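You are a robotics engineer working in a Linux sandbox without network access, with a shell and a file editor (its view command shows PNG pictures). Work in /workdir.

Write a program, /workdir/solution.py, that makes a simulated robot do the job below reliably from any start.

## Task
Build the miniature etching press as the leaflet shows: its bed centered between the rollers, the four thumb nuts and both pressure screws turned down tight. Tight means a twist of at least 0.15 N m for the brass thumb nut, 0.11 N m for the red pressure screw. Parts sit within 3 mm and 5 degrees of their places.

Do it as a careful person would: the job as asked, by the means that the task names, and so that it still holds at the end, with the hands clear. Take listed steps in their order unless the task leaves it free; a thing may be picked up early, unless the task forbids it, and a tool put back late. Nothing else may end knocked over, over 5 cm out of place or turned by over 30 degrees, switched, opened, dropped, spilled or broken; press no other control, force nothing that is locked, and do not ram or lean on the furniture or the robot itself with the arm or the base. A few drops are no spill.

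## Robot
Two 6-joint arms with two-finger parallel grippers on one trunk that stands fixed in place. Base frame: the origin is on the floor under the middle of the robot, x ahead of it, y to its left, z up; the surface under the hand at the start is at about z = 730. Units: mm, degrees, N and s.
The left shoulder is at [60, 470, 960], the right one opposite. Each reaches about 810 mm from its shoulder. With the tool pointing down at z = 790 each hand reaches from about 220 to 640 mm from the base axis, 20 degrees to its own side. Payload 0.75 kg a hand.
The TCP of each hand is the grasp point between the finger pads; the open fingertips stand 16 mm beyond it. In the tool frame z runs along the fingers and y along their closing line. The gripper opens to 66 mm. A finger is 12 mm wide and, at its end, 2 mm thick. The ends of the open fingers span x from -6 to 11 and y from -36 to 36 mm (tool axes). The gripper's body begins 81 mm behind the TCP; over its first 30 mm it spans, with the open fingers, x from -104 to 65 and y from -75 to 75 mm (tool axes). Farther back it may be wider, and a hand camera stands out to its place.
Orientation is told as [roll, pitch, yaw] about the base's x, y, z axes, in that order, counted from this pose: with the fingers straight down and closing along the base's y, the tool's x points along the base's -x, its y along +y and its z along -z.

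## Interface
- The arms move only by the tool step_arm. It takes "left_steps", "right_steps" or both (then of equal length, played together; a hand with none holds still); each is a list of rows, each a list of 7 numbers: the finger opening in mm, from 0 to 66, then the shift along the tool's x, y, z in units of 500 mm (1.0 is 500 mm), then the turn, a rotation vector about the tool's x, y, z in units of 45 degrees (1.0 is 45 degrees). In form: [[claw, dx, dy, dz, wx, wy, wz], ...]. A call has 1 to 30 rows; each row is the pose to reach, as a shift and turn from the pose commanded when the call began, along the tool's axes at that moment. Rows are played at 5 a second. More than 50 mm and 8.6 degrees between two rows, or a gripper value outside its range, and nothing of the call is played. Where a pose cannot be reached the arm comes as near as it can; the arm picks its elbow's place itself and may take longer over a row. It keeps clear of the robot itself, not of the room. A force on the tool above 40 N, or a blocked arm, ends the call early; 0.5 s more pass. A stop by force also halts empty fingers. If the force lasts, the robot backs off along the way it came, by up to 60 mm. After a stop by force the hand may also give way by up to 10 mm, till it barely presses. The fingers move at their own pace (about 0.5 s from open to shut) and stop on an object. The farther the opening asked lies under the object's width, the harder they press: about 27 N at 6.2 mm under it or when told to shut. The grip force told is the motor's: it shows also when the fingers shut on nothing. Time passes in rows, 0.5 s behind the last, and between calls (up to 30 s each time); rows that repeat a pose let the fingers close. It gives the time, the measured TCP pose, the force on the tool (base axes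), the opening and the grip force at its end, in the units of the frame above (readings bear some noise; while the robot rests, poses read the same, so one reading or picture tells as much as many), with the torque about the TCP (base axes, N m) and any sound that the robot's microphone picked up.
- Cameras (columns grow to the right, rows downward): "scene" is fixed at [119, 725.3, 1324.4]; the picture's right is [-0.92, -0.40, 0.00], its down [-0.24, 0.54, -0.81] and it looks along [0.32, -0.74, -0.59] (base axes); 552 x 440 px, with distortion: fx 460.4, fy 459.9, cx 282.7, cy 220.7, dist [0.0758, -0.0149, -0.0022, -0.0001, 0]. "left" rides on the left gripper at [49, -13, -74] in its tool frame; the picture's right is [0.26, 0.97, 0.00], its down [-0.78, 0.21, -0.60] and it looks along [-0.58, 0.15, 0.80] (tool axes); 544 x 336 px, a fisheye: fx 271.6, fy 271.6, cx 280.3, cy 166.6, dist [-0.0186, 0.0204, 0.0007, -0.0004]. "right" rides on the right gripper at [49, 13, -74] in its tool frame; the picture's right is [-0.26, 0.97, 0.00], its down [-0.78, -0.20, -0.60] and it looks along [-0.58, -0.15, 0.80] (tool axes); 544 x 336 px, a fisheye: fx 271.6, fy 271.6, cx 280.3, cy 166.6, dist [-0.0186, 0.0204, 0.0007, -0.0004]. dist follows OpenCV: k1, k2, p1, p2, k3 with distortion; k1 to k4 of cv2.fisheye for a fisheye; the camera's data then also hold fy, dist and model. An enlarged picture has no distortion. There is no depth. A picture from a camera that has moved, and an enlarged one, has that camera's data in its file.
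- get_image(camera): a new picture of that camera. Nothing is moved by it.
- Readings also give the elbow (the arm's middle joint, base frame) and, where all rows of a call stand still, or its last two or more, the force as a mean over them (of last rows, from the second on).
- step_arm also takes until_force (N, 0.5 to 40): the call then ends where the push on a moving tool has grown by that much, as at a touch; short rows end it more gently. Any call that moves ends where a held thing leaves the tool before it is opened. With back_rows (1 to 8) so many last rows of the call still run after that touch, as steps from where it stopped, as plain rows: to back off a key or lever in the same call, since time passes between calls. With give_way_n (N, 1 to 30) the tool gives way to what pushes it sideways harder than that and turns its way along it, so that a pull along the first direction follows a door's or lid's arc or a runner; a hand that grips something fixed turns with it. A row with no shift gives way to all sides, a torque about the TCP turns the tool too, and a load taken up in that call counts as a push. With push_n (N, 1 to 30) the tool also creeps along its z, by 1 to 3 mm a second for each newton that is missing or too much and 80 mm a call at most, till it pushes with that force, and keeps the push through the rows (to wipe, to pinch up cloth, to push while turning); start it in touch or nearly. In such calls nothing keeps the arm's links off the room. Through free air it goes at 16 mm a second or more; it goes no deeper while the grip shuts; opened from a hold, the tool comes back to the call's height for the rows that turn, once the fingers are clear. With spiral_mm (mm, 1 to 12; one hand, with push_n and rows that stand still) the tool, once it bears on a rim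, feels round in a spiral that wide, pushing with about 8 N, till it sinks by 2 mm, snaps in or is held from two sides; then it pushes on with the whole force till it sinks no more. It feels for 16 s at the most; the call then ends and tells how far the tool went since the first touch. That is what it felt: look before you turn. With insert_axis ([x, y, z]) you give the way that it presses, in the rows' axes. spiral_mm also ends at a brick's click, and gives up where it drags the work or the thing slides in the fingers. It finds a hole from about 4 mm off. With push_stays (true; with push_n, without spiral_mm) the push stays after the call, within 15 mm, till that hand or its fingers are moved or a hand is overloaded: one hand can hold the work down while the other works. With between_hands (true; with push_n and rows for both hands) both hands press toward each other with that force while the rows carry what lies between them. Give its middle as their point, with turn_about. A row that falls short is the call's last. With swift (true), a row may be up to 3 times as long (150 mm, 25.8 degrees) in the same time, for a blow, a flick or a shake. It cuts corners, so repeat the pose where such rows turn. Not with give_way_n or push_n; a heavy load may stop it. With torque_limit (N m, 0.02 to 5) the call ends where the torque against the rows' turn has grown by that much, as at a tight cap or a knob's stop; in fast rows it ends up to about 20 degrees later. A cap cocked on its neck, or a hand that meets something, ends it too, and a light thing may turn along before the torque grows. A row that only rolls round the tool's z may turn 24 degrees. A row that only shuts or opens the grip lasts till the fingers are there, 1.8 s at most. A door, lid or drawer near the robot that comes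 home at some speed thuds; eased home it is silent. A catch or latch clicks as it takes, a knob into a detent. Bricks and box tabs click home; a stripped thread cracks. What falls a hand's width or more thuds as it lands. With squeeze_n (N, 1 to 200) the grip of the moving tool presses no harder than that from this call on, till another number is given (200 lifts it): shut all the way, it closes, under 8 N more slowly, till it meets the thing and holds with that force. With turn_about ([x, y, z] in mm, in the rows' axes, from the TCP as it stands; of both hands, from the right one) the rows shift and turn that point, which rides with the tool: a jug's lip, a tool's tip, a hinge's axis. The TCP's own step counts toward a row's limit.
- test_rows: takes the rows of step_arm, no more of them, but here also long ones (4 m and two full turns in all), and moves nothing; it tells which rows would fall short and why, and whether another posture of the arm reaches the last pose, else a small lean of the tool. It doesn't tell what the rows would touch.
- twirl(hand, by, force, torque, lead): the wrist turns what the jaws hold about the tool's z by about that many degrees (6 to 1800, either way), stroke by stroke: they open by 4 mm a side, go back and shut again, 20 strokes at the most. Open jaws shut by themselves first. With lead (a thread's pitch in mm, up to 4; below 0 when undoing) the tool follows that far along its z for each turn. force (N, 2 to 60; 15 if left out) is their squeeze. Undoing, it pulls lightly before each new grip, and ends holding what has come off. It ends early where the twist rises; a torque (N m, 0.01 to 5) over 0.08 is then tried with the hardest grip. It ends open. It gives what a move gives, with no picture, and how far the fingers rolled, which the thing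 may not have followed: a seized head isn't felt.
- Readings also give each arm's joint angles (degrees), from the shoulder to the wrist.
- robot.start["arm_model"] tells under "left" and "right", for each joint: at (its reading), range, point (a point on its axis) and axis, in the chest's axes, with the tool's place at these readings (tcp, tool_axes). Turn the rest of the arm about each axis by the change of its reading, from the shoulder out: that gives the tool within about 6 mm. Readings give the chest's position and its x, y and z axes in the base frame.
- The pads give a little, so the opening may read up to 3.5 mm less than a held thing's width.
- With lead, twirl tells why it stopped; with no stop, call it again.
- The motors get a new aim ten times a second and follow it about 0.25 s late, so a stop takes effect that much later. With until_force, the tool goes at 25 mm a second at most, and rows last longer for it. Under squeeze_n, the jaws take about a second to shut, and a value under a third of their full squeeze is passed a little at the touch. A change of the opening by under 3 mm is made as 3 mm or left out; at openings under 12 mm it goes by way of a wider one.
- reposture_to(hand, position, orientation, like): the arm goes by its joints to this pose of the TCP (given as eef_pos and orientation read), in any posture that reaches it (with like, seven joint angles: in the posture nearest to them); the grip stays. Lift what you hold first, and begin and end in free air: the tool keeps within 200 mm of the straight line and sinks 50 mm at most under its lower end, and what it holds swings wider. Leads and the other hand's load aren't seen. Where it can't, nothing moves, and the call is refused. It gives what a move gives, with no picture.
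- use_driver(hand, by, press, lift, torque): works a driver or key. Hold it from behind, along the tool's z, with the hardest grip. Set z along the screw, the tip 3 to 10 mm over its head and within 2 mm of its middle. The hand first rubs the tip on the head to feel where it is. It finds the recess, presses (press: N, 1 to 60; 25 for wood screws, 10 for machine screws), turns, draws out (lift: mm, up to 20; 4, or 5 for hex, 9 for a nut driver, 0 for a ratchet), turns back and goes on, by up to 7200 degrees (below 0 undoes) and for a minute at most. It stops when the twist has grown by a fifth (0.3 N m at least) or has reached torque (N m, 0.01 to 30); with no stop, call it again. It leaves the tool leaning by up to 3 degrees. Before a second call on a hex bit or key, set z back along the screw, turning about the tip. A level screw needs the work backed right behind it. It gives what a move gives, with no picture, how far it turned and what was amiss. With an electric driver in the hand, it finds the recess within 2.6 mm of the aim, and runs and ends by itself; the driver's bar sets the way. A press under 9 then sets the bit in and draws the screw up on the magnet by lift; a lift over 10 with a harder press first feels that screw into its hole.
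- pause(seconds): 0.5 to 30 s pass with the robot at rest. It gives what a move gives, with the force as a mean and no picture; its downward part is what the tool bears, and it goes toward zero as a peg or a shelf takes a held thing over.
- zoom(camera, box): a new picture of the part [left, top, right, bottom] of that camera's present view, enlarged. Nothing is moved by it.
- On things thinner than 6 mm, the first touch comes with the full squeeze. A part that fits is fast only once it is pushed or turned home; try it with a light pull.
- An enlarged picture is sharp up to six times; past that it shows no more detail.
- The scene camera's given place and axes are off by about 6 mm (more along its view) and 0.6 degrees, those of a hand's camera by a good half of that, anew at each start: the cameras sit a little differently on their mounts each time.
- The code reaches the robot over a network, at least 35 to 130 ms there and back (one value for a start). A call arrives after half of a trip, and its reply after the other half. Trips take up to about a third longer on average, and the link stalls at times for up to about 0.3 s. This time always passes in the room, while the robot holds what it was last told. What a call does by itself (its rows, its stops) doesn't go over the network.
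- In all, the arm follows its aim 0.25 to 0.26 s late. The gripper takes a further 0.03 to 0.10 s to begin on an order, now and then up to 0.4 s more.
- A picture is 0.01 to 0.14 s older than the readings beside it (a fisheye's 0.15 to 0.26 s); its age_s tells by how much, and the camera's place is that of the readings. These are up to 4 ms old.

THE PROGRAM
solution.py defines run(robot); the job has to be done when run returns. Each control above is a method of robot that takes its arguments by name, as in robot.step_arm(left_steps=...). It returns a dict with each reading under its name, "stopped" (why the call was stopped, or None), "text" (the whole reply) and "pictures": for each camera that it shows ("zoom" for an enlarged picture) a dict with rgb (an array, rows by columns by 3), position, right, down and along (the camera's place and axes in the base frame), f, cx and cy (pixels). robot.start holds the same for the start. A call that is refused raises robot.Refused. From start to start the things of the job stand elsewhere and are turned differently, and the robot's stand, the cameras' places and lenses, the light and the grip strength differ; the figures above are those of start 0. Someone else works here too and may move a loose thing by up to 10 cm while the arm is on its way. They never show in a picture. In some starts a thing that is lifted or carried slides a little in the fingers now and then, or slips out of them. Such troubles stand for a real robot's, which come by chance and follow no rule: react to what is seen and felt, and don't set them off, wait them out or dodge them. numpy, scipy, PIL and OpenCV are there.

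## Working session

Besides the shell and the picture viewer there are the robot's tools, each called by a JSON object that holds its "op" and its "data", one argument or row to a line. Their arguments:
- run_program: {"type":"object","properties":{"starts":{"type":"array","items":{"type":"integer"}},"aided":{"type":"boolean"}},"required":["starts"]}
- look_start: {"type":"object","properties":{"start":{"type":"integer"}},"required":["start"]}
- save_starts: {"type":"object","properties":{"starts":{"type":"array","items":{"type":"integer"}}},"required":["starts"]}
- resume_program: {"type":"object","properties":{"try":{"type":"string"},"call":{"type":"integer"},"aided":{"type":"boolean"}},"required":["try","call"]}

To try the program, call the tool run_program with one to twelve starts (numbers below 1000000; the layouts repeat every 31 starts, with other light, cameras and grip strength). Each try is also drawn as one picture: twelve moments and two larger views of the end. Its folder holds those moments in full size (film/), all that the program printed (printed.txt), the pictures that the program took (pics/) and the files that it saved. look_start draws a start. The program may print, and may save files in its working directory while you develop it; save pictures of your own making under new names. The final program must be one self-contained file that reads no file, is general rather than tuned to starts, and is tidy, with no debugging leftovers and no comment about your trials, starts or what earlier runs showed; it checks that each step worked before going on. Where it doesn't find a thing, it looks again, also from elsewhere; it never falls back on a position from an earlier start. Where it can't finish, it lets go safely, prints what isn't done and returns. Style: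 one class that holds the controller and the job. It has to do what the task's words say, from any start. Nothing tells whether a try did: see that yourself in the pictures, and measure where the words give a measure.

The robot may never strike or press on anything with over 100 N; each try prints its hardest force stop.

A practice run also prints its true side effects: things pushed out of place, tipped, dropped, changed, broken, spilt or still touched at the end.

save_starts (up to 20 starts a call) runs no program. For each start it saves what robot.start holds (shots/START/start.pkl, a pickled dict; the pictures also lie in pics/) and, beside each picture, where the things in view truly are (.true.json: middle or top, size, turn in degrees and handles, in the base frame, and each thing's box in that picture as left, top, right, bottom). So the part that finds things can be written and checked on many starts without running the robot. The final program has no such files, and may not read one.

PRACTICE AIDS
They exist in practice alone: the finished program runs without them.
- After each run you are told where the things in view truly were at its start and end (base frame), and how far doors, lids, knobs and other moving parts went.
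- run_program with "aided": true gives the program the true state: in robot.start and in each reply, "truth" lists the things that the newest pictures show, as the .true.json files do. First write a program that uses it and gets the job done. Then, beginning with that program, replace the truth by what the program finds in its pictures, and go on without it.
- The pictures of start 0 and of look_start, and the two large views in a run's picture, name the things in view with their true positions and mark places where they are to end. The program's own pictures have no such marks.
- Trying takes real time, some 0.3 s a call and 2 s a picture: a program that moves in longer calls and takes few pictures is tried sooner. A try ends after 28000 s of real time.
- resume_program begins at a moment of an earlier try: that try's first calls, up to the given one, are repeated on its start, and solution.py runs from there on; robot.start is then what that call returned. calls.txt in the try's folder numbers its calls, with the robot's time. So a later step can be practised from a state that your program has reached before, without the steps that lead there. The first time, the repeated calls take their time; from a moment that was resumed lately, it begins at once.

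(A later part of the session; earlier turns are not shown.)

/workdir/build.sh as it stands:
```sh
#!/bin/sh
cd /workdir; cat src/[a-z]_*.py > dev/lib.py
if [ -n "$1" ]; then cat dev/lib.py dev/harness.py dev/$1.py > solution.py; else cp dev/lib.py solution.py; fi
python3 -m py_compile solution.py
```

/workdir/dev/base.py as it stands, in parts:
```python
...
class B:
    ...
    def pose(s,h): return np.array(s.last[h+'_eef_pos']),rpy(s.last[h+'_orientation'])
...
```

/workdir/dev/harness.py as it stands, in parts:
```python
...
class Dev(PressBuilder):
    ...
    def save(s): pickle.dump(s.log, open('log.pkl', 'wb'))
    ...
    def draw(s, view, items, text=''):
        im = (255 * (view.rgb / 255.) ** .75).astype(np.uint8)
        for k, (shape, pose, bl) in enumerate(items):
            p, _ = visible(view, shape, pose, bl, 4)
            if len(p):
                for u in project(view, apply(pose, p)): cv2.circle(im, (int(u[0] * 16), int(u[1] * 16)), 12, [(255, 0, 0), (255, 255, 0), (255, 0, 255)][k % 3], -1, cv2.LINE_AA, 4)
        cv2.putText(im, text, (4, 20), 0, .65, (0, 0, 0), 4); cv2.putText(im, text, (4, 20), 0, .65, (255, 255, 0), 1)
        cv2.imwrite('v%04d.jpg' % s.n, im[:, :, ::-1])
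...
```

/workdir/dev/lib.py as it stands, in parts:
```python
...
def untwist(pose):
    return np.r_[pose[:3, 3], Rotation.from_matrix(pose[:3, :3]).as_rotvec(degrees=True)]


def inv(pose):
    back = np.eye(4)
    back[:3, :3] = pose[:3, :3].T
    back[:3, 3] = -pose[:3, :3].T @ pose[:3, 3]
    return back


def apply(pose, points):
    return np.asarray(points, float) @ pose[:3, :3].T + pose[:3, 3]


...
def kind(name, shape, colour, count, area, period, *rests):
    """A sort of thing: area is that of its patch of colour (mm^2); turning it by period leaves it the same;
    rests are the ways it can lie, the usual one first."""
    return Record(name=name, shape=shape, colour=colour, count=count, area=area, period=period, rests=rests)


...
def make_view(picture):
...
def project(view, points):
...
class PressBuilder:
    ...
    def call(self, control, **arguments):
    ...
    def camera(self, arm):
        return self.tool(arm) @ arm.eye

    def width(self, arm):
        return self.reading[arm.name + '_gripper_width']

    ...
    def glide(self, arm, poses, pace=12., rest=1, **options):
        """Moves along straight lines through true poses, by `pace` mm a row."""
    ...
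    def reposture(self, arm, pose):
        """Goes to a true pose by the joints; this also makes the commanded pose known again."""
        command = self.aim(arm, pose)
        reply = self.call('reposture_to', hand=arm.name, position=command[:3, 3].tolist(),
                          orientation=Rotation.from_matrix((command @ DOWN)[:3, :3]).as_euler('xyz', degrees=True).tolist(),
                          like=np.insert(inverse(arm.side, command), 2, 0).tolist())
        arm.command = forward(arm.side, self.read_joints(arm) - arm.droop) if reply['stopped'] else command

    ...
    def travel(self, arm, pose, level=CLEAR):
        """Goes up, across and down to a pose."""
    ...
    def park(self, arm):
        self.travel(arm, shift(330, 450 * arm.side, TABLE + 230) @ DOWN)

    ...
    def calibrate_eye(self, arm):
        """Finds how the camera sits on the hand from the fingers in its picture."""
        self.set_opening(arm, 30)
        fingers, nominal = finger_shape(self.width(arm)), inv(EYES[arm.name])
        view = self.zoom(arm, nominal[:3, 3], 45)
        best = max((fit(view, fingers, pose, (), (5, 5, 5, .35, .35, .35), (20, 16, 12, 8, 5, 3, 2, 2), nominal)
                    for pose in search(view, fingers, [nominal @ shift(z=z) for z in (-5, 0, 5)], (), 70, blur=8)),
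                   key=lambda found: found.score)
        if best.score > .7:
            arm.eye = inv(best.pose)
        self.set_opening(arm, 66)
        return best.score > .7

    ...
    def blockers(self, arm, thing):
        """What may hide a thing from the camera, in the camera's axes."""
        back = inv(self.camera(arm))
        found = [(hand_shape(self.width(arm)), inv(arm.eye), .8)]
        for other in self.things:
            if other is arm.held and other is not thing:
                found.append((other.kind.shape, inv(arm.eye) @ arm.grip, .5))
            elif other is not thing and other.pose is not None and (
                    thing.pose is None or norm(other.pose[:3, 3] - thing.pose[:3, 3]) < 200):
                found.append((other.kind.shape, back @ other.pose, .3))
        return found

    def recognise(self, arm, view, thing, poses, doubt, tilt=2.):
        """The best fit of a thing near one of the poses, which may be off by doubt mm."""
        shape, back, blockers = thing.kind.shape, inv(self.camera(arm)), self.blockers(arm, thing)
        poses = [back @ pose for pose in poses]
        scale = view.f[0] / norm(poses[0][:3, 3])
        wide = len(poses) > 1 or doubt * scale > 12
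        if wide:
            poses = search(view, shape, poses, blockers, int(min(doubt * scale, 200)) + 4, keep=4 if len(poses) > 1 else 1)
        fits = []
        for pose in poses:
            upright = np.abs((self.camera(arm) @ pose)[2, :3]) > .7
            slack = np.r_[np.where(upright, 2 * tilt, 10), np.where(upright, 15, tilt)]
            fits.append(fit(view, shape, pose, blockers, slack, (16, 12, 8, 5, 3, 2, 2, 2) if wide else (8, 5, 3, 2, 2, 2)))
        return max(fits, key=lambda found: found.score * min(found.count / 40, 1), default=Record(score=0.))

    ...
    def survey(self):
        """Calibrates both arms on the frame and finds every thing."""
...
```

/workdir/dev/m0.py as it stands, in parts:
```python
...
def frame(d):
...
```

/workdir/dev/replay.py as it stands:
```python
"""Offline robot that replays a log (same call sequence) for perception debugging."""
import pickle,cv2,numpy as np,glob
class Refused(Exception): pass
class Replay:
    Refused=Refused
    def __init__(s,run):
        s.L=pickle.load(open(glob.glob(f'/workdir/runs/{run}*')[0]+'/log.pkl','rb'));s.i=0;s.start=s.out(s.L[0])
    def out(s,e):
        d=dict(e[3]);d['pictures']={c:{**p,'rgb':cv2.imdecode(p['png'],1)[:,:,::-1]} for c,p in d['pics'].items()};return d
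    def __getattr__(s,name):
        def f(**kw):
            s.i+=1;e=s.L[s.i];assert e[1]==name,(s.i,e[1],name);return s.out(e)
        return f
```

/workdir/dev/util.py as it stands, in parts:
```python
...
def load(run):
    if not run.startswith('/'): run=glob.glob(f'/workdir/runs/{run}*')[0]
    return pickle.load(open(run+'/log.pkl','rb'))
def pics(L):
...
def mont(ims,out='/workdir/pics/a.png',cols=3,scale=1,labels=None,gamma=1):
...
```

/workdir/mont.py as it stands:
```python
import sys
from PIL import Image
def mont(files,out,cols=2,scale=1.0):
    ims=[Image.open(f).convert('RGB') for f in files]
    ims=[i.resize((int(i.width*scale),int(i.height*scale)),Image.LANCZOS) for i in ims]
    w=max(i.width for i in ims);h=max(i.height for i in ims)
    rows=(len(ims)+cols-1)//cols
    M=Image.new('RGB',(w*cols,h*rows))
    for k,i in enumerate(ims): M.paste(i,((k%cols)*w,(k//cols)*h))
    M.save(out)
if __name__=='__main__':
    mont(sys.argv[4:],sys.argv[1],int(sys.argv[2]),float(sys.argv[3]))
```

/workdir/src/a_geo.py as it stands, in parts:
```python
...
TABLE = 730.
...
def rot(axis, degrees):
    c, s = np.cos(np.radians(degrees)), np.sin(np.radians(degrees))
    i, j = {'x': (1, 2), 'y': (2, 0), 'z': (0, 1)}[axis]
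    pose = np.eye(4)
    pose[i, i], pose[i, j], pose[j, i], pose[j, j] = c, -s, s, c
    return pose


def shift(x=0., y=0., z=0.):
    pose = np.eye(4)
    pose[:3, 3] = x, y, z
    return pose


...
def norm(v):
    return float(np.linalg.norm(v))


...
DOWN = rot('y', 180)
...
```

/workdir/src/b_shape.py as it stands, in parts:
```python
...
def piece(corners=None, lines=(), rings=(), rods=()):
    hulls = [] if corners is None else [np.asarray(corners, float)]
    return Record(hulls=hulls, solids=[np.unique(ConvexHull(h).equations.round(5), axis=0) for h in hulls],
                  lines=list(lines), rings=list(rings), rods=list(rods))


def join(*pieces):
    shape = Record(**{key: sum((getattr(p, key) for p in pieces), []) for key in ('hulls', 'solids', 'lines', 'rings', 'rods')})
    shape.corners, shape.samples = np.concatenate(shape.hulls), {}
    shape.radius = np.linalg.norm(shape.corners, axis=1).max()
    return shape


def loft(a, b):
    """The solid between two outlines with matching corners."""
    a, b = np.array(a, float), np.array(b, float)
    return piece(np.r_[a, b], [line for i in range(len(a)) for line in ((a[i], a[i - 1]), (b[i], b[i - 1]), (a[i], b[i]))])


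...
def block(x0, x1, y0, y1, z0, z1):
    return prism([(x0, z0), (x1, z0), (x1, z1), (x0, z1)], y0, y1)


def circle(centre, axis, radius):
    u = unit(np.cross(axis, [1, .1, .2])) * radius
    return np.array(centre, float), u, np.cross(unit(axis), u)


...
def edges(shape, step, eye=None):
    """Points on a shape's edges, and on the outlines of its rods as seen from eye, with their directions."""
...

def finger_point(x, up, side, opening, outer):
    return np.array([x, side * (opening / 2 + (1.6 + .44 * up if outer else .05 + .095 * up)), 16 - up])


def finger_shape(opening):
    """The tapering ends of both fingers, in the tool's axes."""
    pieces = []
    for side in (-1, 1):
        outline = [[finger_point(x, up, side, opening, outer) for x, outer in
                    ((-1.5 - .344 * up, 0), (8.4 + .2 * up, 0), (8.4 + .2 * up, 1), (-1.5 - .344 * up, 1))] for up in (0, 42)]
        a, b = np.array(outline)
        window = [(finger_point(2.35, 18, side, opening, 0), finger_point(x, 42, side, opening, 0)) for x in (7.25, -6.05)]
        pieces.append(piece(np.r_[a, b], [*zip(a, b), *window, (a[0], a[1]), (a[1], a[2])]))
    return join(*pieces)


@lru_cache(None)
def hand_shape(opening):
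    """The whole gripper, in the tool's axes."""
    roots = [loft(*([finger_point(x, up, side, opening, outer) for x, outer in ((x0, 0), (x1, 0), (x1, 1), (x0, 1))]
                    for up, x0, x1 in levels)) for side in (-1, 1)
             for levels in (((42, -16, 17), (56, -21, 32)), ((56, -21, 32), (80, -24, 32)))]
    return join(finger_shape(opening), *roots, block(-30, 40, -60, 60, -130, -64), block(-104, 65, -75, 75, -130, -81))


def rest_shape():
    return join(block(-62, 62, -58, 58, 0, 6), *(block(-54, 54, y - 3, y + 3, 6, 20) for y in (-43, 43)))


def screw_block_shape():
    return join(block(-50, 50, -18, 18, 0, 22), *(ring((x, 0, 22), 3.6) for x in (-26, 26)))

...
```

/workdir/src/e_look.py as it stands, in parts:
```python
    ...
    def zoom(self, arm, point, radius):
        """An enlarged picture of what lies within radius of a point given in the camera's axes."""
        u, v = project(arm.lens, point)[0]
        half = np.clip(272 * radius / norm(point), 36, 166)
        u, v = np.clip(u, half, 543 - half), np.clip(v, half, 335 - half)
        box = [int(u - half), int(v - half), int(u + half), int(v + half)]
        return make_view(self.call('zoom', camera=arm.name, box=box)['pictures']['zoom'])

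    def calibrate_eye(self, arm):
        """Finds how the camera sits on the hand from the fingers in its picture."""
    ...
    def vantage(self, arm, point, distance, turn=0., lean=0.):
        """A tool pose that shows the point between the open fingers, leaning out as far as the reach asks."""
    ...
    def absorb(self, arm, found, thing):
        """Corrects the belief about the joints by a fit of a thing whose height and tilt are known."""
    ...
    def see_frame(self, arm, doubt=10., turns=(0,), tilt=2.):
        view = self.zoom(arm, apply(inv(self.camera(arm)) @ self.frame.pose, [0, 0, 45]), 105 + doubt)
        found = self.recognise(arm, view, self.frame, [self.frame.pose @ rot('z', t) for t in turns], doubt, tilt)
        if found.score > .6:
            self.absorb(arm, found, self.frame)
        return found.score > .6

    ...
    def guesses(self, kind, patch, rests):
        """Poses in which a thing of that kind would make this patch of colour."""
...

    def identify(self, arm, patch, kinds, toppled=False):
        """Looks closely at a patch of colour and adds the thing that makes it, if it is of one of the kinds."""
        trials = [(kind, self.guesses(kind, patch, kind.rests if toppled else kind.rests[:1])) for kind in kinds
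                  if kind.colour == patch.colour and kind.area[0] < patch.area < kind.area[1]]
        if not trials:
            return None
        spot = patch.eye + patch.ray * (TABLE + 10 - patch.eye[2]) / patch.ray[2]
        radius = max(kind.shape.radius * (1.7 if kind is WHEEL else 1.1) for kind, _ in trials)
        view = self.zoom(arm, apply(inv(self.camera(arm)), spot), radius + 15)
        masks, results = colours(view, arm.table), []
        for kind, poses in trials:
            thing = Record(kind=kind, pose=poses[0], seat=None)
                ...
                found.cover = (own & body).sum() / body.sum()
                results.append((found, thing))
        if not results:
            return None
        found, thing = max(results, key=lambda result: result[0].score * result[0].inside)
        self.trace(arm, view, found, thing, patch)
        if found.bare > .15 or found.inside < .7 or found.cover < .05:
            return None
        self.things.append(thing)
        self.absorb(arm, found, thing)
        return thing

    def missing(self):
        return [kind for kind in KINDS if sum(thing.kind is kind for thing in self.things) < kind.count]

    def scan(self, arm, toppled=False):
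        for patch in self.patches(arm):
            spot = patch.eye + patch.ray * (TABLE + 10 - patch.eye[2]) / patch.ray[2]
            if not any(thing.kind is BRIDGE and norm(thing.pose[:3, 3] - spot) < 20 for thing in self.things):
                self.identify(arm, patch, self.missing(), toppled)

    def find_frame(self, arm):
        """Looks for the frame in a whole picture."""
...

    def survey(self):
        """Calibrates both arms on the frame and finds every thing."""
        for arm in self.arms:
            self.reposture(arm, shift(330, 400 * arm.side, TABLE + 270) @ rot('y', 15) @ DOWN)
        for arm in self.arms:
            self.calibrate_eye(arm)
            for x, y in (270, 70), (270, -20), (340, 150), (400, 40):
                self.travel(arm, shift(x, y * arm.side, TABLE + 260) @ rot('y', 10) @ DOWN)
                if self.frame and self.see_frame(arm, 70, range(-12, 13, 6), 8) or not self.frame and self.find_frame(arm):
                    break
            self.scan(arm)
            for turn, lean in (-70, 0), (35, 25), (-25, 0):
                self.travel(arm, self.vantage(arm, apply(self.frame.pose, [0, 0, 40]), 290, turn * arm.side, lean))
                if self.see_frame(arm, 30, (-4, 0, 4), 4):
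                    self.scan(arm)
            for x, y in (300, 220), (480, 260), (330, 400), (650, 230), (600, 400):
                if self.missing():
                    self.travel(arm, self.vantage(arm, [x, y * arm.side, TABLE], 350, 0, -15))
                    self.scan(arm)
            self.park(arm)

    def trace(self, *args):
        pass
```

View /workdir/pics/a.png

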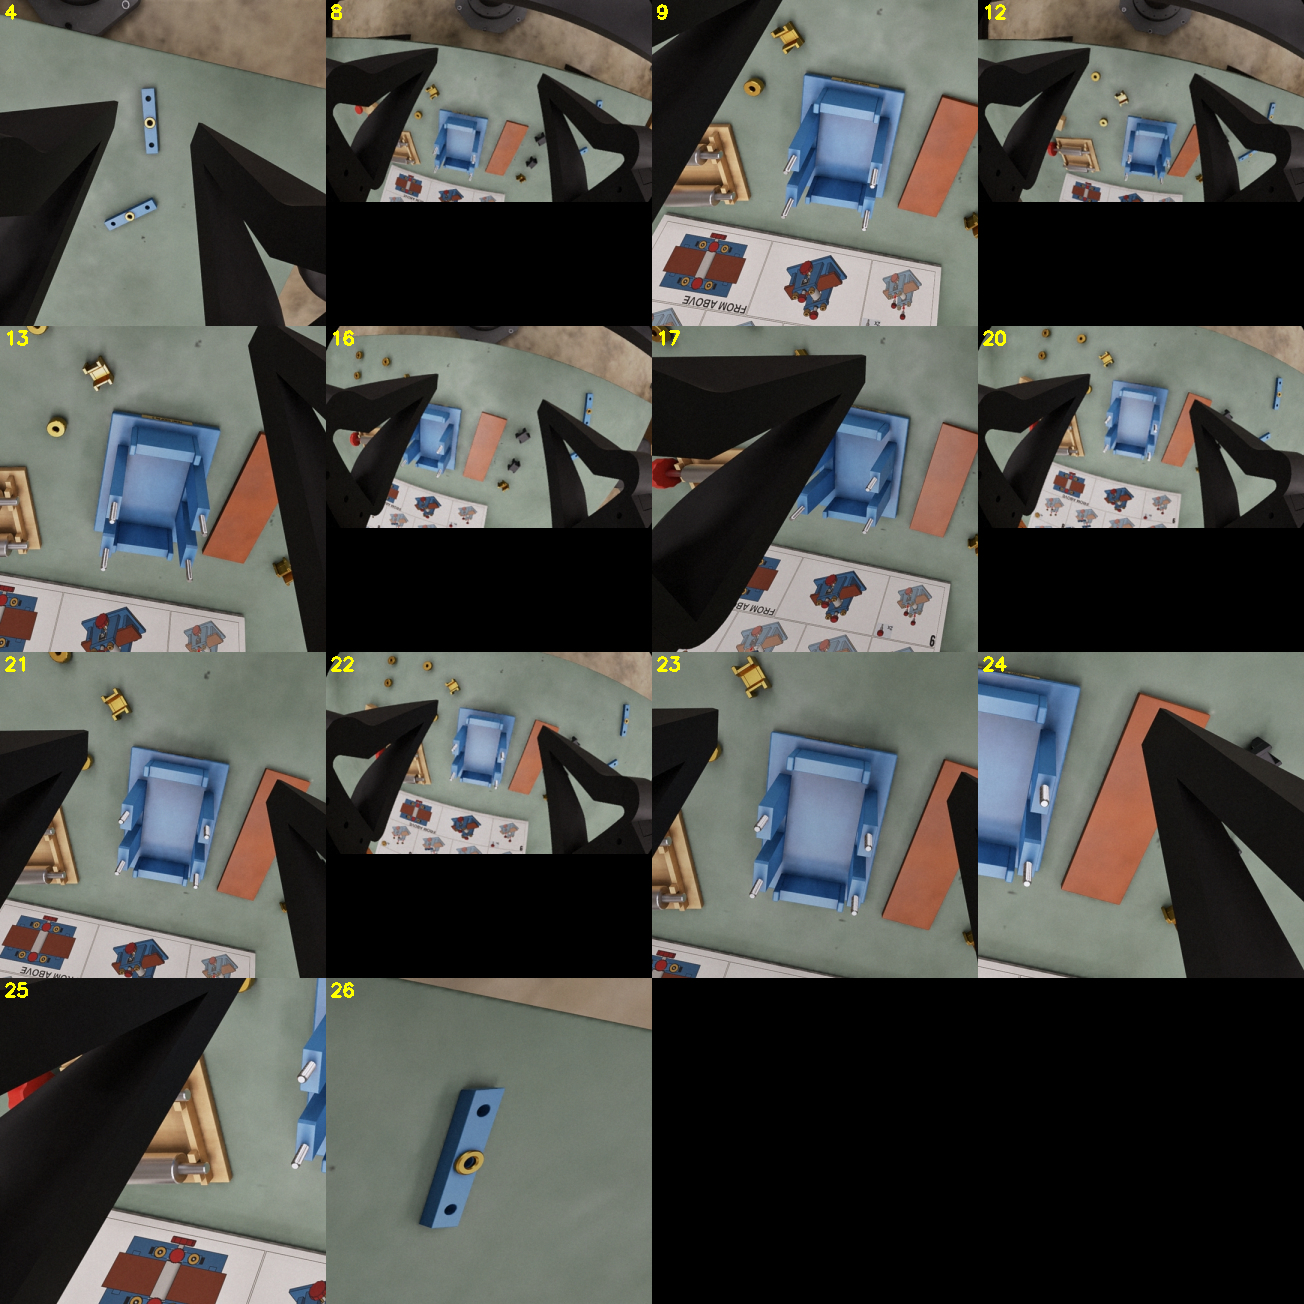

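```bash
cd /workdir; cat > dev/t1.py <<'E'
import sys,os; sys.path.insert(0,'/workdir/dev'); os.makedirs('/tmp/o',exist_ok=True); os.chdir('/tmp/o')
exec(open('/workdir/dev/lib.py').read()+open('/workdir/dev/harness.py').read())
from replay import Replay
class D(Dev):
    def recognise(s,arm,view,thing,poses,doubt,tilt=2.):
        t=time.time();f=super().recognise(arm,view,thing,poses,doubt,tilt)
        print(s.n,thing.kind.name,poses[0][:3,3],f.score,f.count,untwist(s.camera(arm)@f.pose),time.time()-t)
        s.draw(view,[(thing.kind.shape,f.pose,s.blockers(arm,thing)),(thing.kind.shape,inv(s.camera(arm))@poses[len(poses)//2],())]);return f
s=D(Replay(sys.argv[1]))
try: s.survey()
except Exception as e: print(repr(e))
E
python3 dev/t1.py 009; python3 mont.py pics/a.png 3 .8 /tmp/o/v0009.jpg /tmp/o/v0013.jpg /tmp/o/v0021.jpg
```

```text
AttributeError("'types.SimpleNamespace' object has no attribute 'count'")Traceback (most recent call last):
  File "/workdir/mont.py", line 12, in <module>
    mont(sys.argv[4:],sys.argv[1],int(sys.argv[2]),float(sys.argv[3]))
    ~~~~^^^^^^^^^^^^^^^^^^^^^^^^^^^^^^^^^^^^^^^^^^^^^^^^^^^^^^^^^^^^^^
  File "/workdir/mont.py", line 4, in mont
    ims=[Image.open(f).convert('RGB') for f in files]
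         ~~~~~~~~~~^^^
    fp = builtins.open(filename, "rb")
FileNotFoundError: [Errno 2] No such file or directory: '/tmp/o/v0009.jpg'
```

View /workdir/pics/a.png

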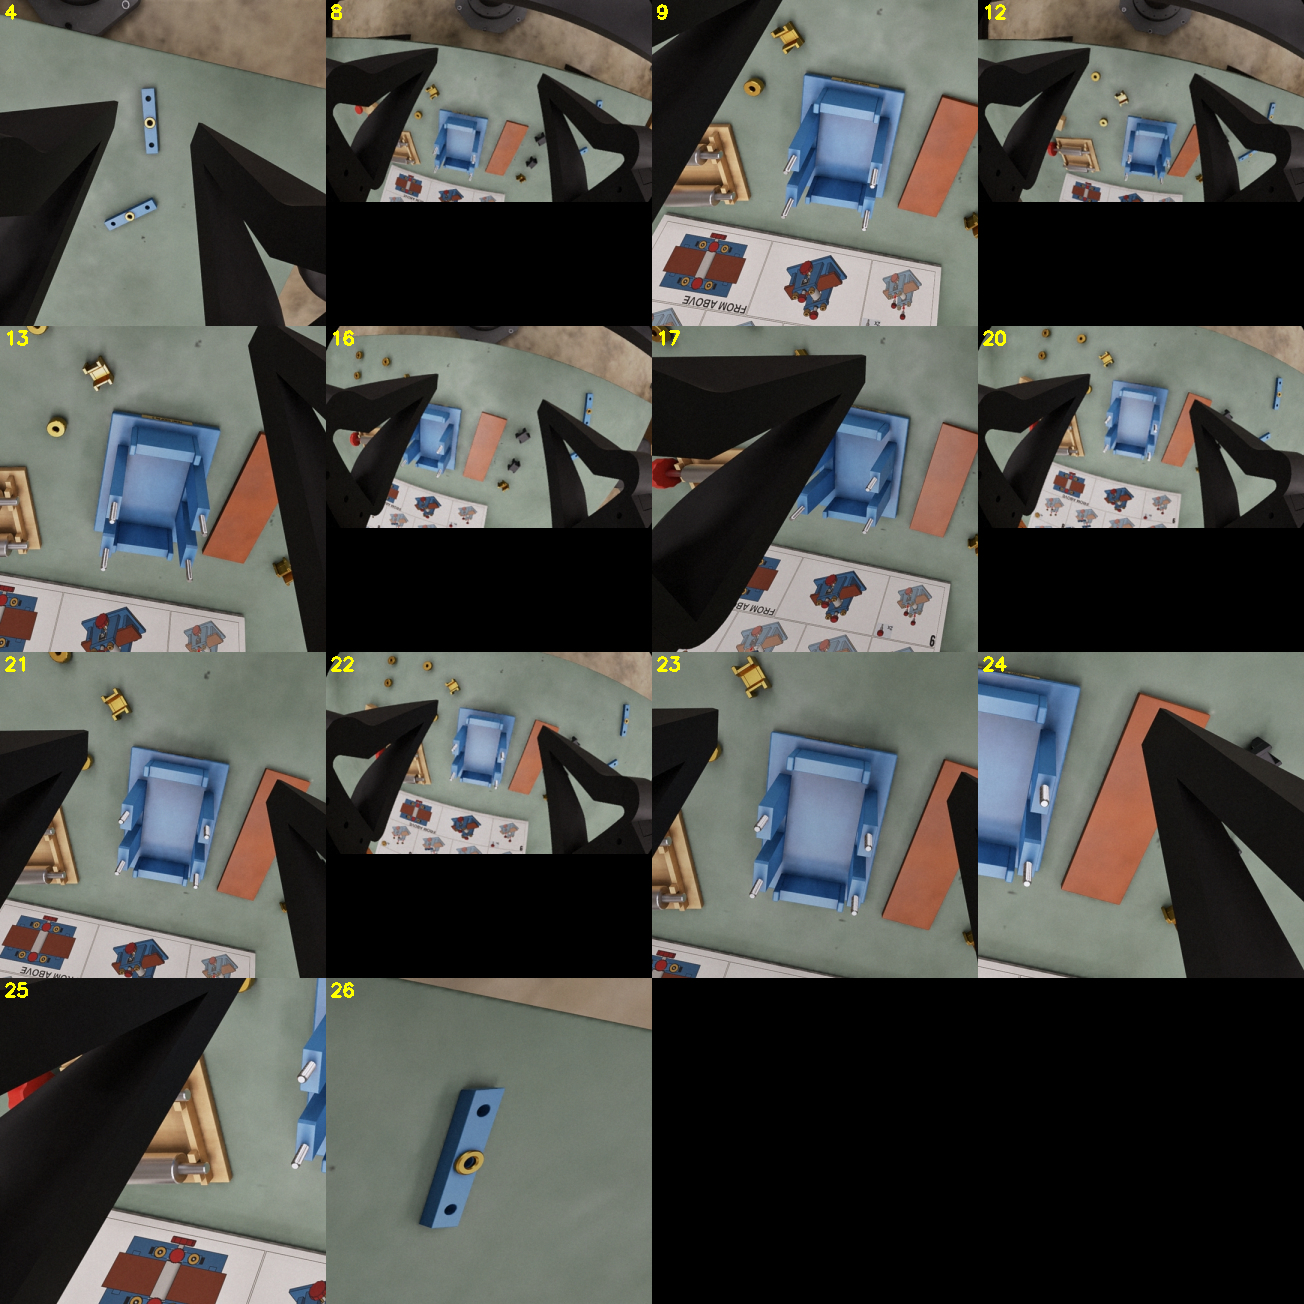

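```bash
cd /workdir; python3 - <<'E'
p='/workdir/src/b_shape.py';s=open(p).read()
a=s.index('def finger_point');b=s.index('def rest_shape')
s=s[:a]+'''def finger_point(x, up, side, opening, outer):
    return np.array([x, side * (opening / 2 + (min(1.6 + .44 * up, 16 + .12 * up) if outer else .05 + .095 * up)), 16 - up])


def finger_outline(up, back, front, side, opening):
    return [finger_point(x, up, side, opening, outer) for x, outer in ((back, 0), (front, 0), (front, 1), (back, 1))]


def tip_shape(opening):
    """The tapering ends of both fingers, in the tool's axes."""
    pieces = []
    for side in (-1, 1):
        a, b = (finger_outline(up, -1.5 - .344 * up, 8.4 + .2 * up, side, opening) for up in (0, 42))
        window = [(finger_point(2.35, 18, side, opening, 0), finger_point(x, 42, side, opening, 0)) for x in (7.25, -6.05)]
        pieces.append(piece(a + b, [*zip(a, b), *window, (a[0], a[1]), (a[1], a[2])]))
    return join(*pieces)


@lru_cache(None)
def finger_shape(opening):
    levels = (42, -16, 17), (49, -18, 19), (55, -20, 28), (66, -23, 29), (80, -24, 16)
    return join(tip_shape(opening), *(loft(finger_outline(*low, side, opening), finger_outline(*high, side, opening))
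                                      for side in (-1, 1) for low, high in zip(levels, levels[1:])))


@lru_cache(None)
def hand_shape(opening):
    return join(finger_shape(opening), block(-30, 30, -60, 60, -130, -64), block(-104, 65, -75, 75, -130, -81))


'''+s[b:]
open(p,'w').write(s)
p='/workdir/src/e_look.py';s=open(p).read()
s=s.replace('fingers, nominal = finger_shape(','fingers, nominal = tip_shape(').replace('[(hand_shape(self.width(arm)), inv','[(finger_shape(self.width(arm)), inv')
s=s.replace('default=Record(score=0.))','default=Record(score=0.))')
open(p,'w').write(s)
E
./build.sh x2; cat > dev/t2.py <<'E'
from lib import *
from util import load,pics,mont
L=load('008_start0');P=pics(L);ims=[]
for k in (18,20,37,39):
    p=P[k];v=make_view(p);eye=L[k][4]['arms'][p['cam']]['eye'];w=p['read'][p['cam']+'_gripper_width']
    S=finger_shape(w);im=cv2.resize((255*(v.rgb/255.)**.5).astype(np.uint8),None,fx=1.5,fy=1.5)
    for u in project(v,apply(inv(eye),edges(S,.5)[0])): cv2.circle(im,(int(u[0]*1.5),int(u[1]*1.5)),0,(255,0,0))
    ims.append(im)
mont(ims,cols=2)
E
cd dev; python3 t2.py && echo ok
```

```text
ok
```

View /workdir/pics/a.png

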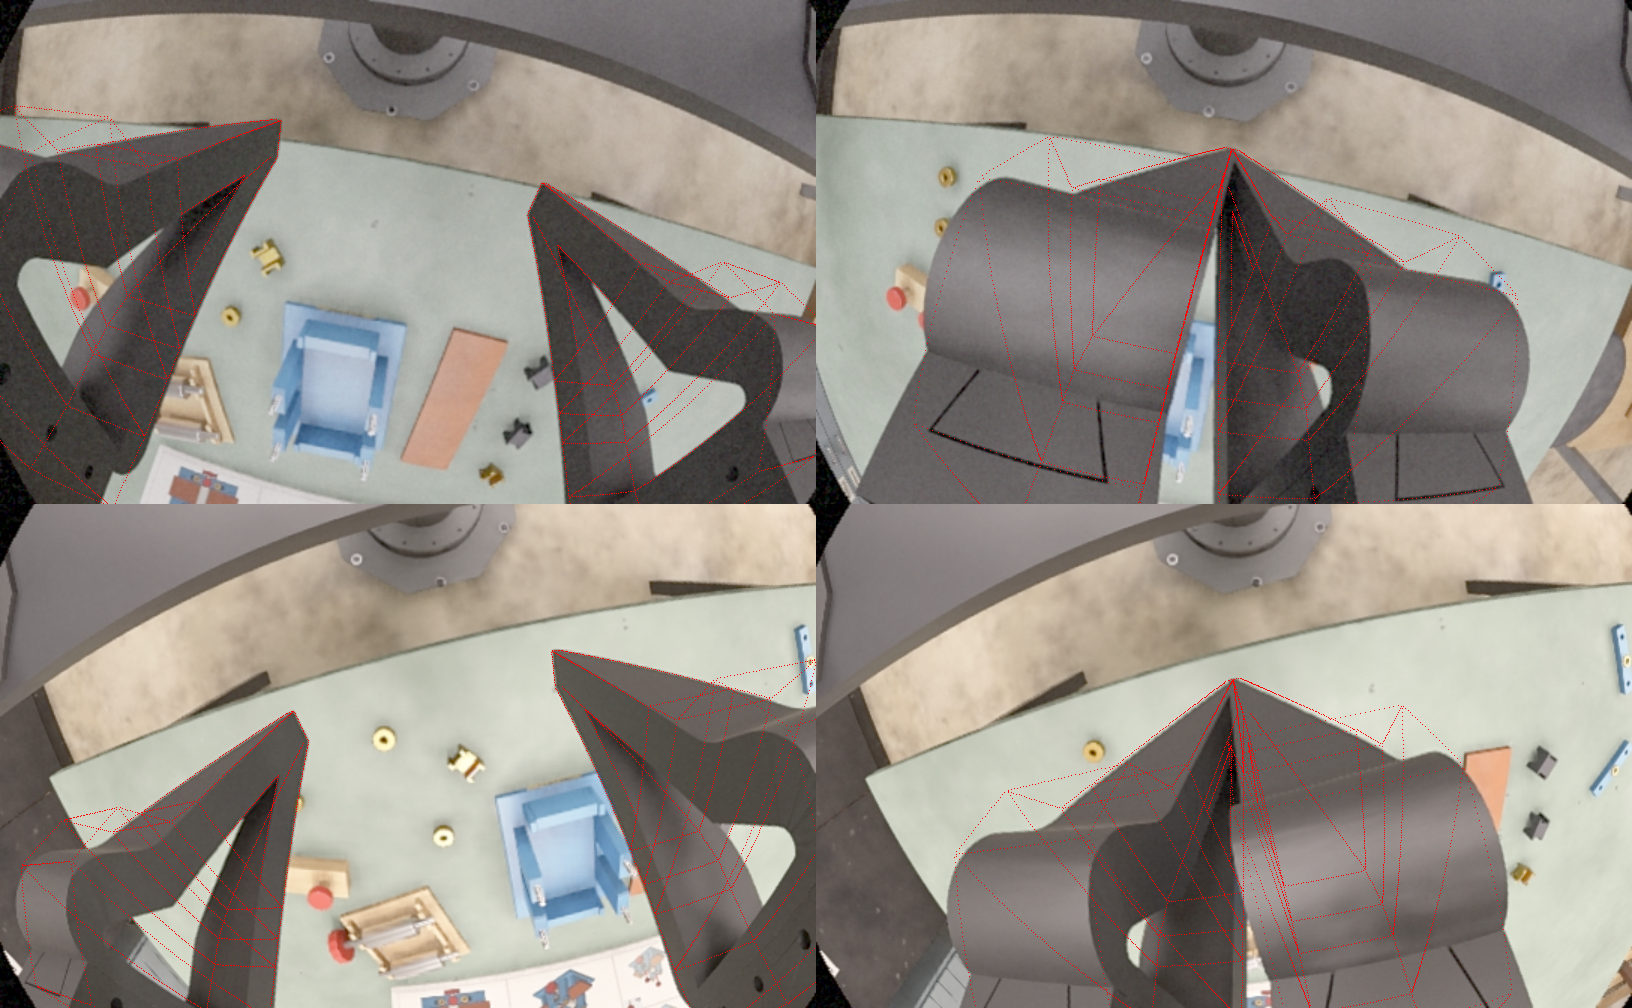

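```bash
cd /workdir; sed -i 's/(55, -20, 28), (66, -23, 29)/(56, -20, 26.5), (66, -23, 28.5)/' src/b_shape.py; python3 - <<'E'
p='/workdir/src/e_look.py';s=open(p).read()
s=s.replace('default=Record(score=0.))','default=Record(score=0., count=0))')
open(p,'w').write(s)
E
./build.sh x2; python3 dev/t1.py 009 | head -3; cat > show.sh <<'E'
#!/bin/sh
# last run dir (or given glob): print notes
cd /workdir; ls -d runs/${1}* | tail -1
E
chmod +x show.sh
```

```text
9 frame [522.23  60.98 730.  ] 0.9086795439570023 569 [536.65  63.26 737.82   4.03  -3.65   3.  ] 0.33593201637268066
AssertionError((10, 'reposture_to', 'get_image'))
```

{"op": "run_program", "data": {
  "starts": [0]
}}

```text
start 0: the program ran to its end; ended at 60 s after 85 calls; force stops 0; side effects: none; picture: runs/010_start0/film.png
truly, at the start (base frame, mm): handwheel roller middle [567.0, -182.0, 755.0], turned -78.0 degrees; miniature press bed middle [525.0, 153.0, 734.0], turned -96.0 degrees; plain steel roller middle [631.0, -158.0, 755.0], turned -78.0 degrees; brass lower bearing middle [387.0, -50.0, 739.0], turned -52.0 degrees; black upper bearing middle [461.0, 235.0, 741.0], turned 49.0 degrees; press bridge middle [509.0, 373.0, 736.0], turned 41.0 degrees; brass lower bearing middle [623.0, 229.0, 739.0], turned 142.0 degrees; black upper bearing middle [547.0, 237.0, 741.0], turned -111.0 degrees; press bridge middle [367.0, 377.0, 736.0], turned -75.0 degrees; brass thumb nut middle [458.0, -87.0, 737.0], turned -87.0 degrees; brass thumb nut middle [347.0, -114.0, 737.0], turned -63.0 degrees; red pressure screw middle [482.0, -220.0, 758.0], turned -107.0 degrees; brass thumb nut middle [387.0, -219.0, 737.0], turned -67.0 degrees; brass thumb nut middle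 [333.0, -214.0, 737.0], turned -107.0 degrees; red pressure screw middle [467.0, -270.0, 758.0], turned -107.0 degrees; screw block middle [475.0, -245.0, 741.0], turned -107.0 degrees
truly, at the end (base frame, mm): handwheel roller middle [567.0, -182.0, 755.0], turned -78.0 degrees; miniature press bed middle [525.0, 153.0, 734.0], turned -96.0 degrees; plain steel roller middle [631.0, -158.0, 755.0], turned -78.0 degrees; brass lower bearing middle [387.0, -50.0, 739.0], turned -52.0 degrees; black upper bearing middle [461.0, 235.0, 741.0], turned 49.0 degrees; press bridge middle [509.0, 373.0, 736.0], turned 41.0 degrees; brass lower bearing middle [623.0, 229.0, 739.0], turned 142.0 degrees; black upper bearing middle [547.0, 237.0, 741.0], turned -111.0 degrees; press bridge middle [367.0, 377.0, 736.0], turned -75.0 degrees; brass thumb nut middle [458.0, -87.0, 737.0], turned -87.0 degrees; brass thumb nut middle [347.0, -114.0, 737.0], turned -63.0 degrees; red pressure screw middle [482.0, -220.0, 758.0], turned -107.0 degrees; brass thumb nut middle [387.0, -219.0, 737.0], turned -67.0 degrees; brass thumb nut middle [333.0, -214.0, 737.0], turned -107.0 degrees; red pressure screw middle [467.0, -270.0, 758.0], turned -107.0 degrees; screw block middle [475.0, -245.0, 741.0], turned -107.0 degrees
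missing [] calls 85
```

```bash
cd /workdir; d=$(./show.sh); cat $d/notes.txt | cut -c1-200
```

```text
9 absorb left frame score 0.91 chi 2.5 inn [27.65 28.15  7.78  4.   -3.68 -0.48] [-0.2  -0.26 -0.29  5.13 -1.18 -0.45] [510.6   34.     3.53]
11 bed s0.97 n195 b0.00 i1.00 c0.97 a11821 [498.28 159.19 734.  ]
11 absorb left bed score 0.97 chi 0.6 inn [ 1.03  0.01 -1.79  0.04 -0.28 -0.03] [-0.2  -0.33 -0.32  5.13 -1.06 -0.42] 
12 roller re s0.65 n216 b0.01 i0.99 c0.45 a8130 [ 603.73 -129.63  730.  ]
12 absorb left roller rest score 0.65 chi 6.3 inn [-2.32  2.08  4.73 -2.39 -1.52 -0.23] [-0.19 -0.28 -0.29  5.15 -1.02 -0.46] 
13 plain rol s0.88 n98 b0.01 i0.76 c0.53 a1109 [ 645.67 -134.42  755.  ]
13 absorb left plain roller score 0.88 chi 0.1 inn [ 0.13 -0.03 -0.21  0.54  0.02  0.08] [-0.19 -0.28 -0.29  5.15 -1.03 -0.46] 
15 lower bea s0.87 n273 b0.00 i0.99 c0.98 a935 [607.49 242.45 739.  ]
15 absorb left lower bearing score 0.87 chi 0.5 inn [ 0.99 -1.02 -1.6  -0.01  0.23  0.03] [-0.19 -0.31 -0.3   5.12 -0.98 -0.41] 
17 lower bea s0.82 n423 b0.00 i0.98 c0.98 a736 [388.16 -52.06 739.  ]
17 absorb left lower bearing score 0.82 chi 0.6 inn [ 0.38 -0.83 -1.42 -0.14  0.24  0.01] [-0.19 -0.35 -0.32  5.16 -0.9  -0.41] 
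18 upper bea s0.86 n257 b0.02 i0.99 c0.58 a641 [536.53 250.31 741.  ]
18 absorb left upper bearing score 0.86 chi 1.2 inn [-1.44 -0.95 -1.93 -0.38  0.79 -0.08] [-0.18 -0.37 -0.34  5.16 -0.83 -0.36] 
20 thumb nut s0.74 n149 b0.00 i0.91 c0.94 a471 [463.75 -86.28 737.  ]
20 absorb left thumb nut score 0.74 chi 1.0 inn [-0.19  0.03  0.47 -1.56 -0.71 -0.08] [-0.18 -0.37 -0.34  5.15 -0.82 -0.36] 
24 absorb left frame score 0.89 chi 4.7 inn [ 2.38 -8.06  4.42 -1.14  0.    4.13] [-0.81  0.46 -1.48  4.68  0.31 -5.1 ] [513.84  19.3   -0.68]
26 screw blo s0.83 n188 b0.00 i1.00 c0.83 a4996 [ 473.58 -260.82  730.  ]
26 absorb left screw block score 0.83 chi 0.5 inn [-0.93 -0.73 -1.31 -0.41  0.26  0.04] [-0.83  0.42 -1.49  4.72  0.34 -5.2 ] 
28 upper bea s0.59 n262 b0.00 i0.63 c0.31 a582 [ 570.63 -204.81  741.  ]
29 thumb nut s0.66 n110 b0.00 i0.88 c0.93 a65 [ 452.51 -108.45  737.  ]
29 absorb left thumb nut score 0.66 chi 1.4 inn [ 0.43 -3.72 -3.93 -1.05 -0.32  1.13] [-0.85  0.37 -1.45  4.72  0.35 -5.24] 
32 absorb left frame score 0.92 chi 0.9 inn [ 1.28 -1.72  1.01 -0.12 -0.31 -0.12] [-0.89  0.35 -1.35  4.8   0.53 -5.17] [513.79  19.5   -0.61]
36 upper bea s0.83 n265 b0.04 i0.98 c0.59 a516 [555.98 230.96 741.  ]
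36 absorb left upper bearing score 0.83 chi 0.2 inn [-0.15 -0.19 -0.29 -0.63 -0.   -0.01] [-0.89  0.33 -1.34  4.8   0.54 -5.17] 
39 absorb left frame score 0.89 chi 1.0 inn [-0.62 -0.43  0.39  0.    0.01 -0.09] [-0.95  0.15 -0.97  4.8   0.26 -5.16] [513.01  20.89  -0.65]
41 bridge s0.90 n137 b0.00 i1.00 c0.89 a2002 [511.33 365.75 735.  ]
41 absorb left bridge score 0.90 chi 0.2 inn [ 0.09 -0.05  0.03 -0.57 -0.45  0.05] [-0.95  0.16 -0.98  4.81  0.25 -5.16] 
42 thumb nut s0.83 n64 b0.00 i0.93 c0.94 a527 [ 383.69 -229.15  737.  ]
42 absorb left thumb nut score 0.83 chi 0.3 inn [ 0.03  1.37  1.51 -0.39  0.31 -1.52] [-0.95  0.16 -0.96  4.79  0.23 -5.15] 
43 thumb nut s0.89 n50 b0.00 i0.93 c0.95 a517 [ 329.15 -223.49  737.  ]
43 absorb left thumb nut score 0.89 chi 0.0 inn [ 0.12  0.66  0.66  0.16 -0.   -0.  ] [-0.94  0.16 -0.95  4.79  0.22 -5.15] 
47 bridge s0.89 n308 b0.00 i1.00 c0.89 a1776 [365.34 370.57 735.  ]
47 absorb left bridge score 0.89 chi 0.7 inn [-0.08  1.1  -0.75  1.2  -0.57 -0.04] [-0.94  0.15 -1.08  4.8   0.25 -5.14] 
67 absorb right frame score 0.88 chi 1.8 inn [-12.31 -25.64 -13.58  -2.87   2.21  -0.12] [ 0.67 -0.17  0.   -0.29 -3.44  0.08] [522.21  29.93   0.52]
69 handwheel s0.85 n151 b0.00 i1.00 c0.30 a1679 [ 578.79 -173.67  755.  ]
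69 absorb right handwheel roller score 0.85 chi 1.4 inn [ 1.74 -0.77 -1.96 -1.57  0.02 -0.26] [ 0.71 -0.22 -0.04 -0.29 -3.33  0.14] 
70 pressure  s0.70 n175 b0.00 i0.97 c0.81 a911 [ 492.32 -220.59  758.  ]
70 absorb right pressure screw score 0.70 chi 0.6 inn [-0.65  0.21  0.76 -0.93 -0.65 -2.04] [ 0.68 -0.23 -0.02 -0.27 -3.36  0.09] 
73 absorb right frame score 0.90 chi 1.6 inn [-4.57 -0.09  0.41 -0.05  0.52 -0.6 ] [ 0.47  0.17 -0.59 -0.42 -3.53 -0.73] [525.27  33.04   0.91]
77 absorb right frame score 0.91 chi 5.2 inn [ 2.97  0.5   0.96 -0.08 -0.73  0.13] [ 0.43  0.12 -0.57  0.01 -3.24 -0.69] [524.53  33.09   0.76]
81 absorb right frame score 0.89 chi 0.4 inn [-1.62  0.09  0.13 -0.02  0.22  0.03] [ 0.4   0.17 -0.6  -0.12 -3.37 -0.68] [524.57  33.29   0.76]
83 pressure  s0.84 n36 b0.00 i0.98 c0.82 a1037 [ 481.57 -267.45  758.  ]
83 absorb right pressure screw score 0.84 chi 0.3 inn [-0.55  0.99  1.44 -0.46 -0.09  0.  ] [ 0.39  0.19 -0.6  -0.11 -3.4  -0.69] 
frame [524.6   33.32 730.  ] 1
bed [512.77 158.47 734.  ] -3
roller rest [ 606.67 -154.72  730.  ] 17
plain roller [ 637.1  -145.52  755.  ] 16
lower bearing [606.23 241.62 739.  ] 55
lower bearing [387.03 -52.5  739.  ] 42
upper bearing [529.47 245.87 741.  ] 163
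thumb nut [460.35 -85.13 737.  ] 2
screw block [ 470.45 -256.55  730.  ] 73
thumb nut [454.8  -97.62 737.  ] 1
upper bearing [548.15 227.66 741.  ] 159
bridge [510.46 366.35 735.  ] 130
thumb nut [ 382.34 -228.38  737.  ] 4
thumb nut [ 327.28 -222.36  737.  ] 0
bridge [369.17 369.79 735.  ] 14
handwheel roller [ 574.39 -172.16  755.  ] 11
pressure screw [ 492.91 -222.1   758.  ] 4
pressure screw [ 481.04 -269.09  758.  ] 0
```

```bash
cd /workdir; python3 - <<'E'
p='/workdir/src/e_look.py';s=open(p).read()
a=s.index('    def survey(self):');b=s.index('    def trace(')
s=s[:a]+'''    def calibrate(self):
        """Finds the frame, and from it how far the readings of both arms are off."""
        for arm in self.arms:
            self.reposture(arm, shift(330, 400 * arm.side, TABLE + 270) @ rot('y', 15) @ DOWN)
        for arm in self.arms:
            self.calibrate_eye(arm)
            for x, y in (270, 70), (270, -20), (340, 150), (400, 40):
                self.travel(arm, shift(x, y * arm.side, TABLE + 260) @ rot('y', 10) @ DOWN)
                if self.see_frame(arm, 70, range(-12, 13, 6), 8) if self.frame else self.find_frame(arm):
                    break
            for turn, lean in (-70, 0), (35, 25), (-25, 0):
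                self.travel(arm, self.vantage(arm, apply(self.frame.pose, [0, 0, 40]), 290, turn * arm.side, lean))
                self.see_frame(arm, 30, (-4, 0, 4), 4)
            self.park(arm)

    def survey(self):
        """Looks over the table till every thing is found."""
        x0, y0 = self.frame.pose[:2, 3]
        for turn, distance in (0, 370), (-60, 300), (50, 300):
            for arm in self.arms:
                for x, y in (-170, 30), (-130, 260), (90, 300), (90, 130):
                    if self.missing() or not turn:
                        self.travel(arm, self.vantage(arm, [x0 + x, y0 + y * arm.side, TABLE], distance, turn * arm.side, -15))
                        self.scan(arm)
                self.park(arm)
            if not self.missing():
                return

'''+s[b:]
s=s.replace('def identify(self, arm, patch, kinds, toppled=False):','def identify(self, arm, patch, kinds):')
s=s.replace('''[(kind, self.guesses(kind, patch, kind.rests if toppled else kind.rests[:1])) for kind in kinds
''','''[(kind, self.guesses(kind, patch, [rest])) for kind in kinds for rest in kind.rests
''')
s=s.replace('def scan(self, arm, toppled=False):','def scan(self, arm):').replace('self.identify(arm, patch, self.missing(), toppled)','self.identify(arm, patch, self.missing())')
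s=s.replace('''        self.things.append(thing)
        self.absorb(arm, found, thing)
        return thing
''','''        self.absorb(arm, found, thing)
        if any(other.kind is thing.kind and norm(other.pose[:3, 3] - thing.pose[:3, 3]) < 18 for other in self.things):
            return None
        self.things.append(thing)
        return thing
''')
open(p,'w').write(s)
E
cat > dev/x3.py <<'E'
def P(x,y,z,yaw=0,pitch=0,roll=0): return shift(x,y,z)@rot('z',yaw)@rot('x',roll)@rot('y',pitch)@DOWN
def run(robot):
    s=Dev(robot)
    try:
        L,R=s.left,s.right
        s.reposture(L,P(330,400,1000));s.reposture(R,P(330,-400,1000))
        seen=set()
        for y in (-100,-250):
          for z in (745,850):
            for yaw in (0,90,180):
                out=[]
                for x in (260,240,220,200,180,160,140):
                    rows=[[66,*(untwist(inv(R.command)@p)/[500,500,500,45,45,45]).tolist()] for p in (P(300,y,900,yaw),P(x,y,z,yaw))]
                    t=s.call('test_rows',right_steps=rows)['text']
                    key=t[:25]
                    if key not in seen: seen.add(key);print(x,y,z,yaw,t[:400])
                    out.append(t[:12])
                print(y,z,yaw,out)
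        # photograph the right gripper with the left camera
        s.reposture(L,P(330,150,900,-90,-45))
        for yaw in (0,90,-60):
            s.reposture(R,P(400,-190,860,yaw)); s.glide(R,[P(400,-190,860,yaw)]);s.glide(L,[P(330,150,900,-90,-45)])
            s.zoom(L,apply(inv(s.camera(L)),[400,-190,950]),170)
    finally: s.save()
E
./build.sh x3
```

```text
(no output)
```

{"op": "run_program", "data": {
  "starts": [0]
}}

```text
start 0: the program ran to its end; ended at 22 s after 99 calls; force stops 0; side effects: none; picture: runs/011_start0/film.png
truly, at the start (base frame, mm): handwheel roller middle [567.0, -182.0, 755.0], turned -78.0 degrees; miniature press bed middle [525.0, 153.0, 734.0], turned -96.0 degrees; plain steel roller middle [631.0, -158.0, 755.0], turned -78.0 degrees; brass lower bearing middle [387.0, -50.0, 739.0], turned -52.0 degrees; black upper bearing middle [461.0, 235.0, 741.0], turned 49.0 degrees; press bridge middle [509.0, 373.0, 736.0], turned 41.0 degrees; brass lower bearing middle [623.0, 229.0, 739.0], turned 142.0 degrees; black upper bearing middle [547.0, 237.0, 741.0], turned -111.0 degrees; press bridge middle [367.0, 377.0, 736.0], turned -75.0 degrees; brass thumb nut middle [458.0, -87.0, 737.0], turned -87.0 degrees; brass thumb nut middle [347.0, -114.0, 737.0], turned -63.0 degrees; red pressure screw middle [482.0, -220.0, 758.0], turned -107.0 degrees; brass thumb nut middle [387.0, -219.0, 737.0], turned -67.0 degrees; brass thumb nut middle [333.0, -214.0, 737.0], turned -107.0 degrees; red pressure screw middle [467.0, -270.0, 758.0], turned -107.0 degrees; screw block middle [475.0, -245.0, 741.0], turned -107.0 degrees
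truly, at the end (base frame, mm): handwheel roller middle [567.0, -182.0, 755.0], turned -78.0 degrees; miniature press bed middle [525.0, 153.0, 734.0], turned -96.0 degrees; plain steel roller middle [631.0, -158.0, 755.0], turned -78.0 degrees; brass lower bearing middle [387.0, -50.0, 739.0], turned -52.0 degrees; black upper bearing middle [461.0, 235.0, 741.0], turned 49.0 degrees; press bridge middle [509.0, 373.0, 736.0], turned 41.0 degrees; brass lower bearing middle [623.0, 229.0, 739.0], turned 142.0 degrees; black upper bearing middle [547.0, 237.0, 741.0], turned -111.0 degrees; press bridge middle [367.0, 377.0, 736.0], turned -75.0 degrees; brass thumb nut middle [458.0, -87.0, 737.0], turned -87.0 degrees; brass thumb nut middle [347.0, -114.0, 737.0], turned -63.0 degrees; red pressure screw middle [482.0, -220.0, 758.0], turned -107.0 degrees; brass thumb nut middle [387.0, -219.0, 737.0], turned -67.0 degrees; brass thumb nut middle [333.0, -214.0, 737.0], turned -107.0 degrees; red pressure screw middle [467.0, -270.0, 758.0], turned -107.0 degrees; screw block middle [475.0, -245.0, 741.0], turned -107.0 degrees
260 -100 745 0 every row is in reach
240 -100 745 0 right hand would fall short: row 2 (row 2: the arm would meet the robot's body; short by 6.0 mm and 0.0 degrees; no clear posture reaches the last pose from here; it does with the tool turned by [-11.0, 11.0, 0.0] degrees about the base axes)
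-100 745 0 ['every row is', 'right hand w', 'right hand w', 'right hand w', 'right hand w', 'right hand w', 'right hand w']
-100 745 90 ['every row is', 'right hand w', 'right hand w', 'right hand w', 'right hand w', 'right hand w', 'right hand w']
-100 745 180 ['every row is', 'every row is', 'every row is', 'right hand w', 'right hand w', 'right hand w', 'right hand w']
-100 850 0 ['every row is', 'every row is', 'every row is', 'every row is', 'right hand w', 'right hand w', 'right hand w']
-100 850 90 ['every row is', 'every row is', 'every row is', 'right hand w', 'right hand w', 'right hand w', 'right hand w']
-100 850 180 ['every row is', 'every row is', 'every row is', 'every row is', 'every row is', 'right hand w', 'right hand w']
-250 745 0 ['every row is', 'right hand w', 'right hand w', 'right hand w', 'right hand w', 'right hand w', 'right hand w']
-250 745 90 ['every row is', 'right hand w', 'right hand w', 'right hand w', 'right hand w', 'right hand w', 'right hand w']
-250 745 180 ['every row is', 'every row is', 'every row is', 'right hand w', 'right hand w', 'right hand w', 'right hand w']
-250 850 0 ['every row is', 'every row is', 'every row is', 'every row is', 'right hand w', 'right hand w', 'right hand w']
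-250 850 90 ['every row is', 'every row is', 'every row is', 'right hand w', 'right hand w', 'right hand w', 'right hand w']
-250 850 180 ['every row is', 'every row is', 'every row is', 'every row is', 'every row is', 'right hand w', 'right hand w']
```

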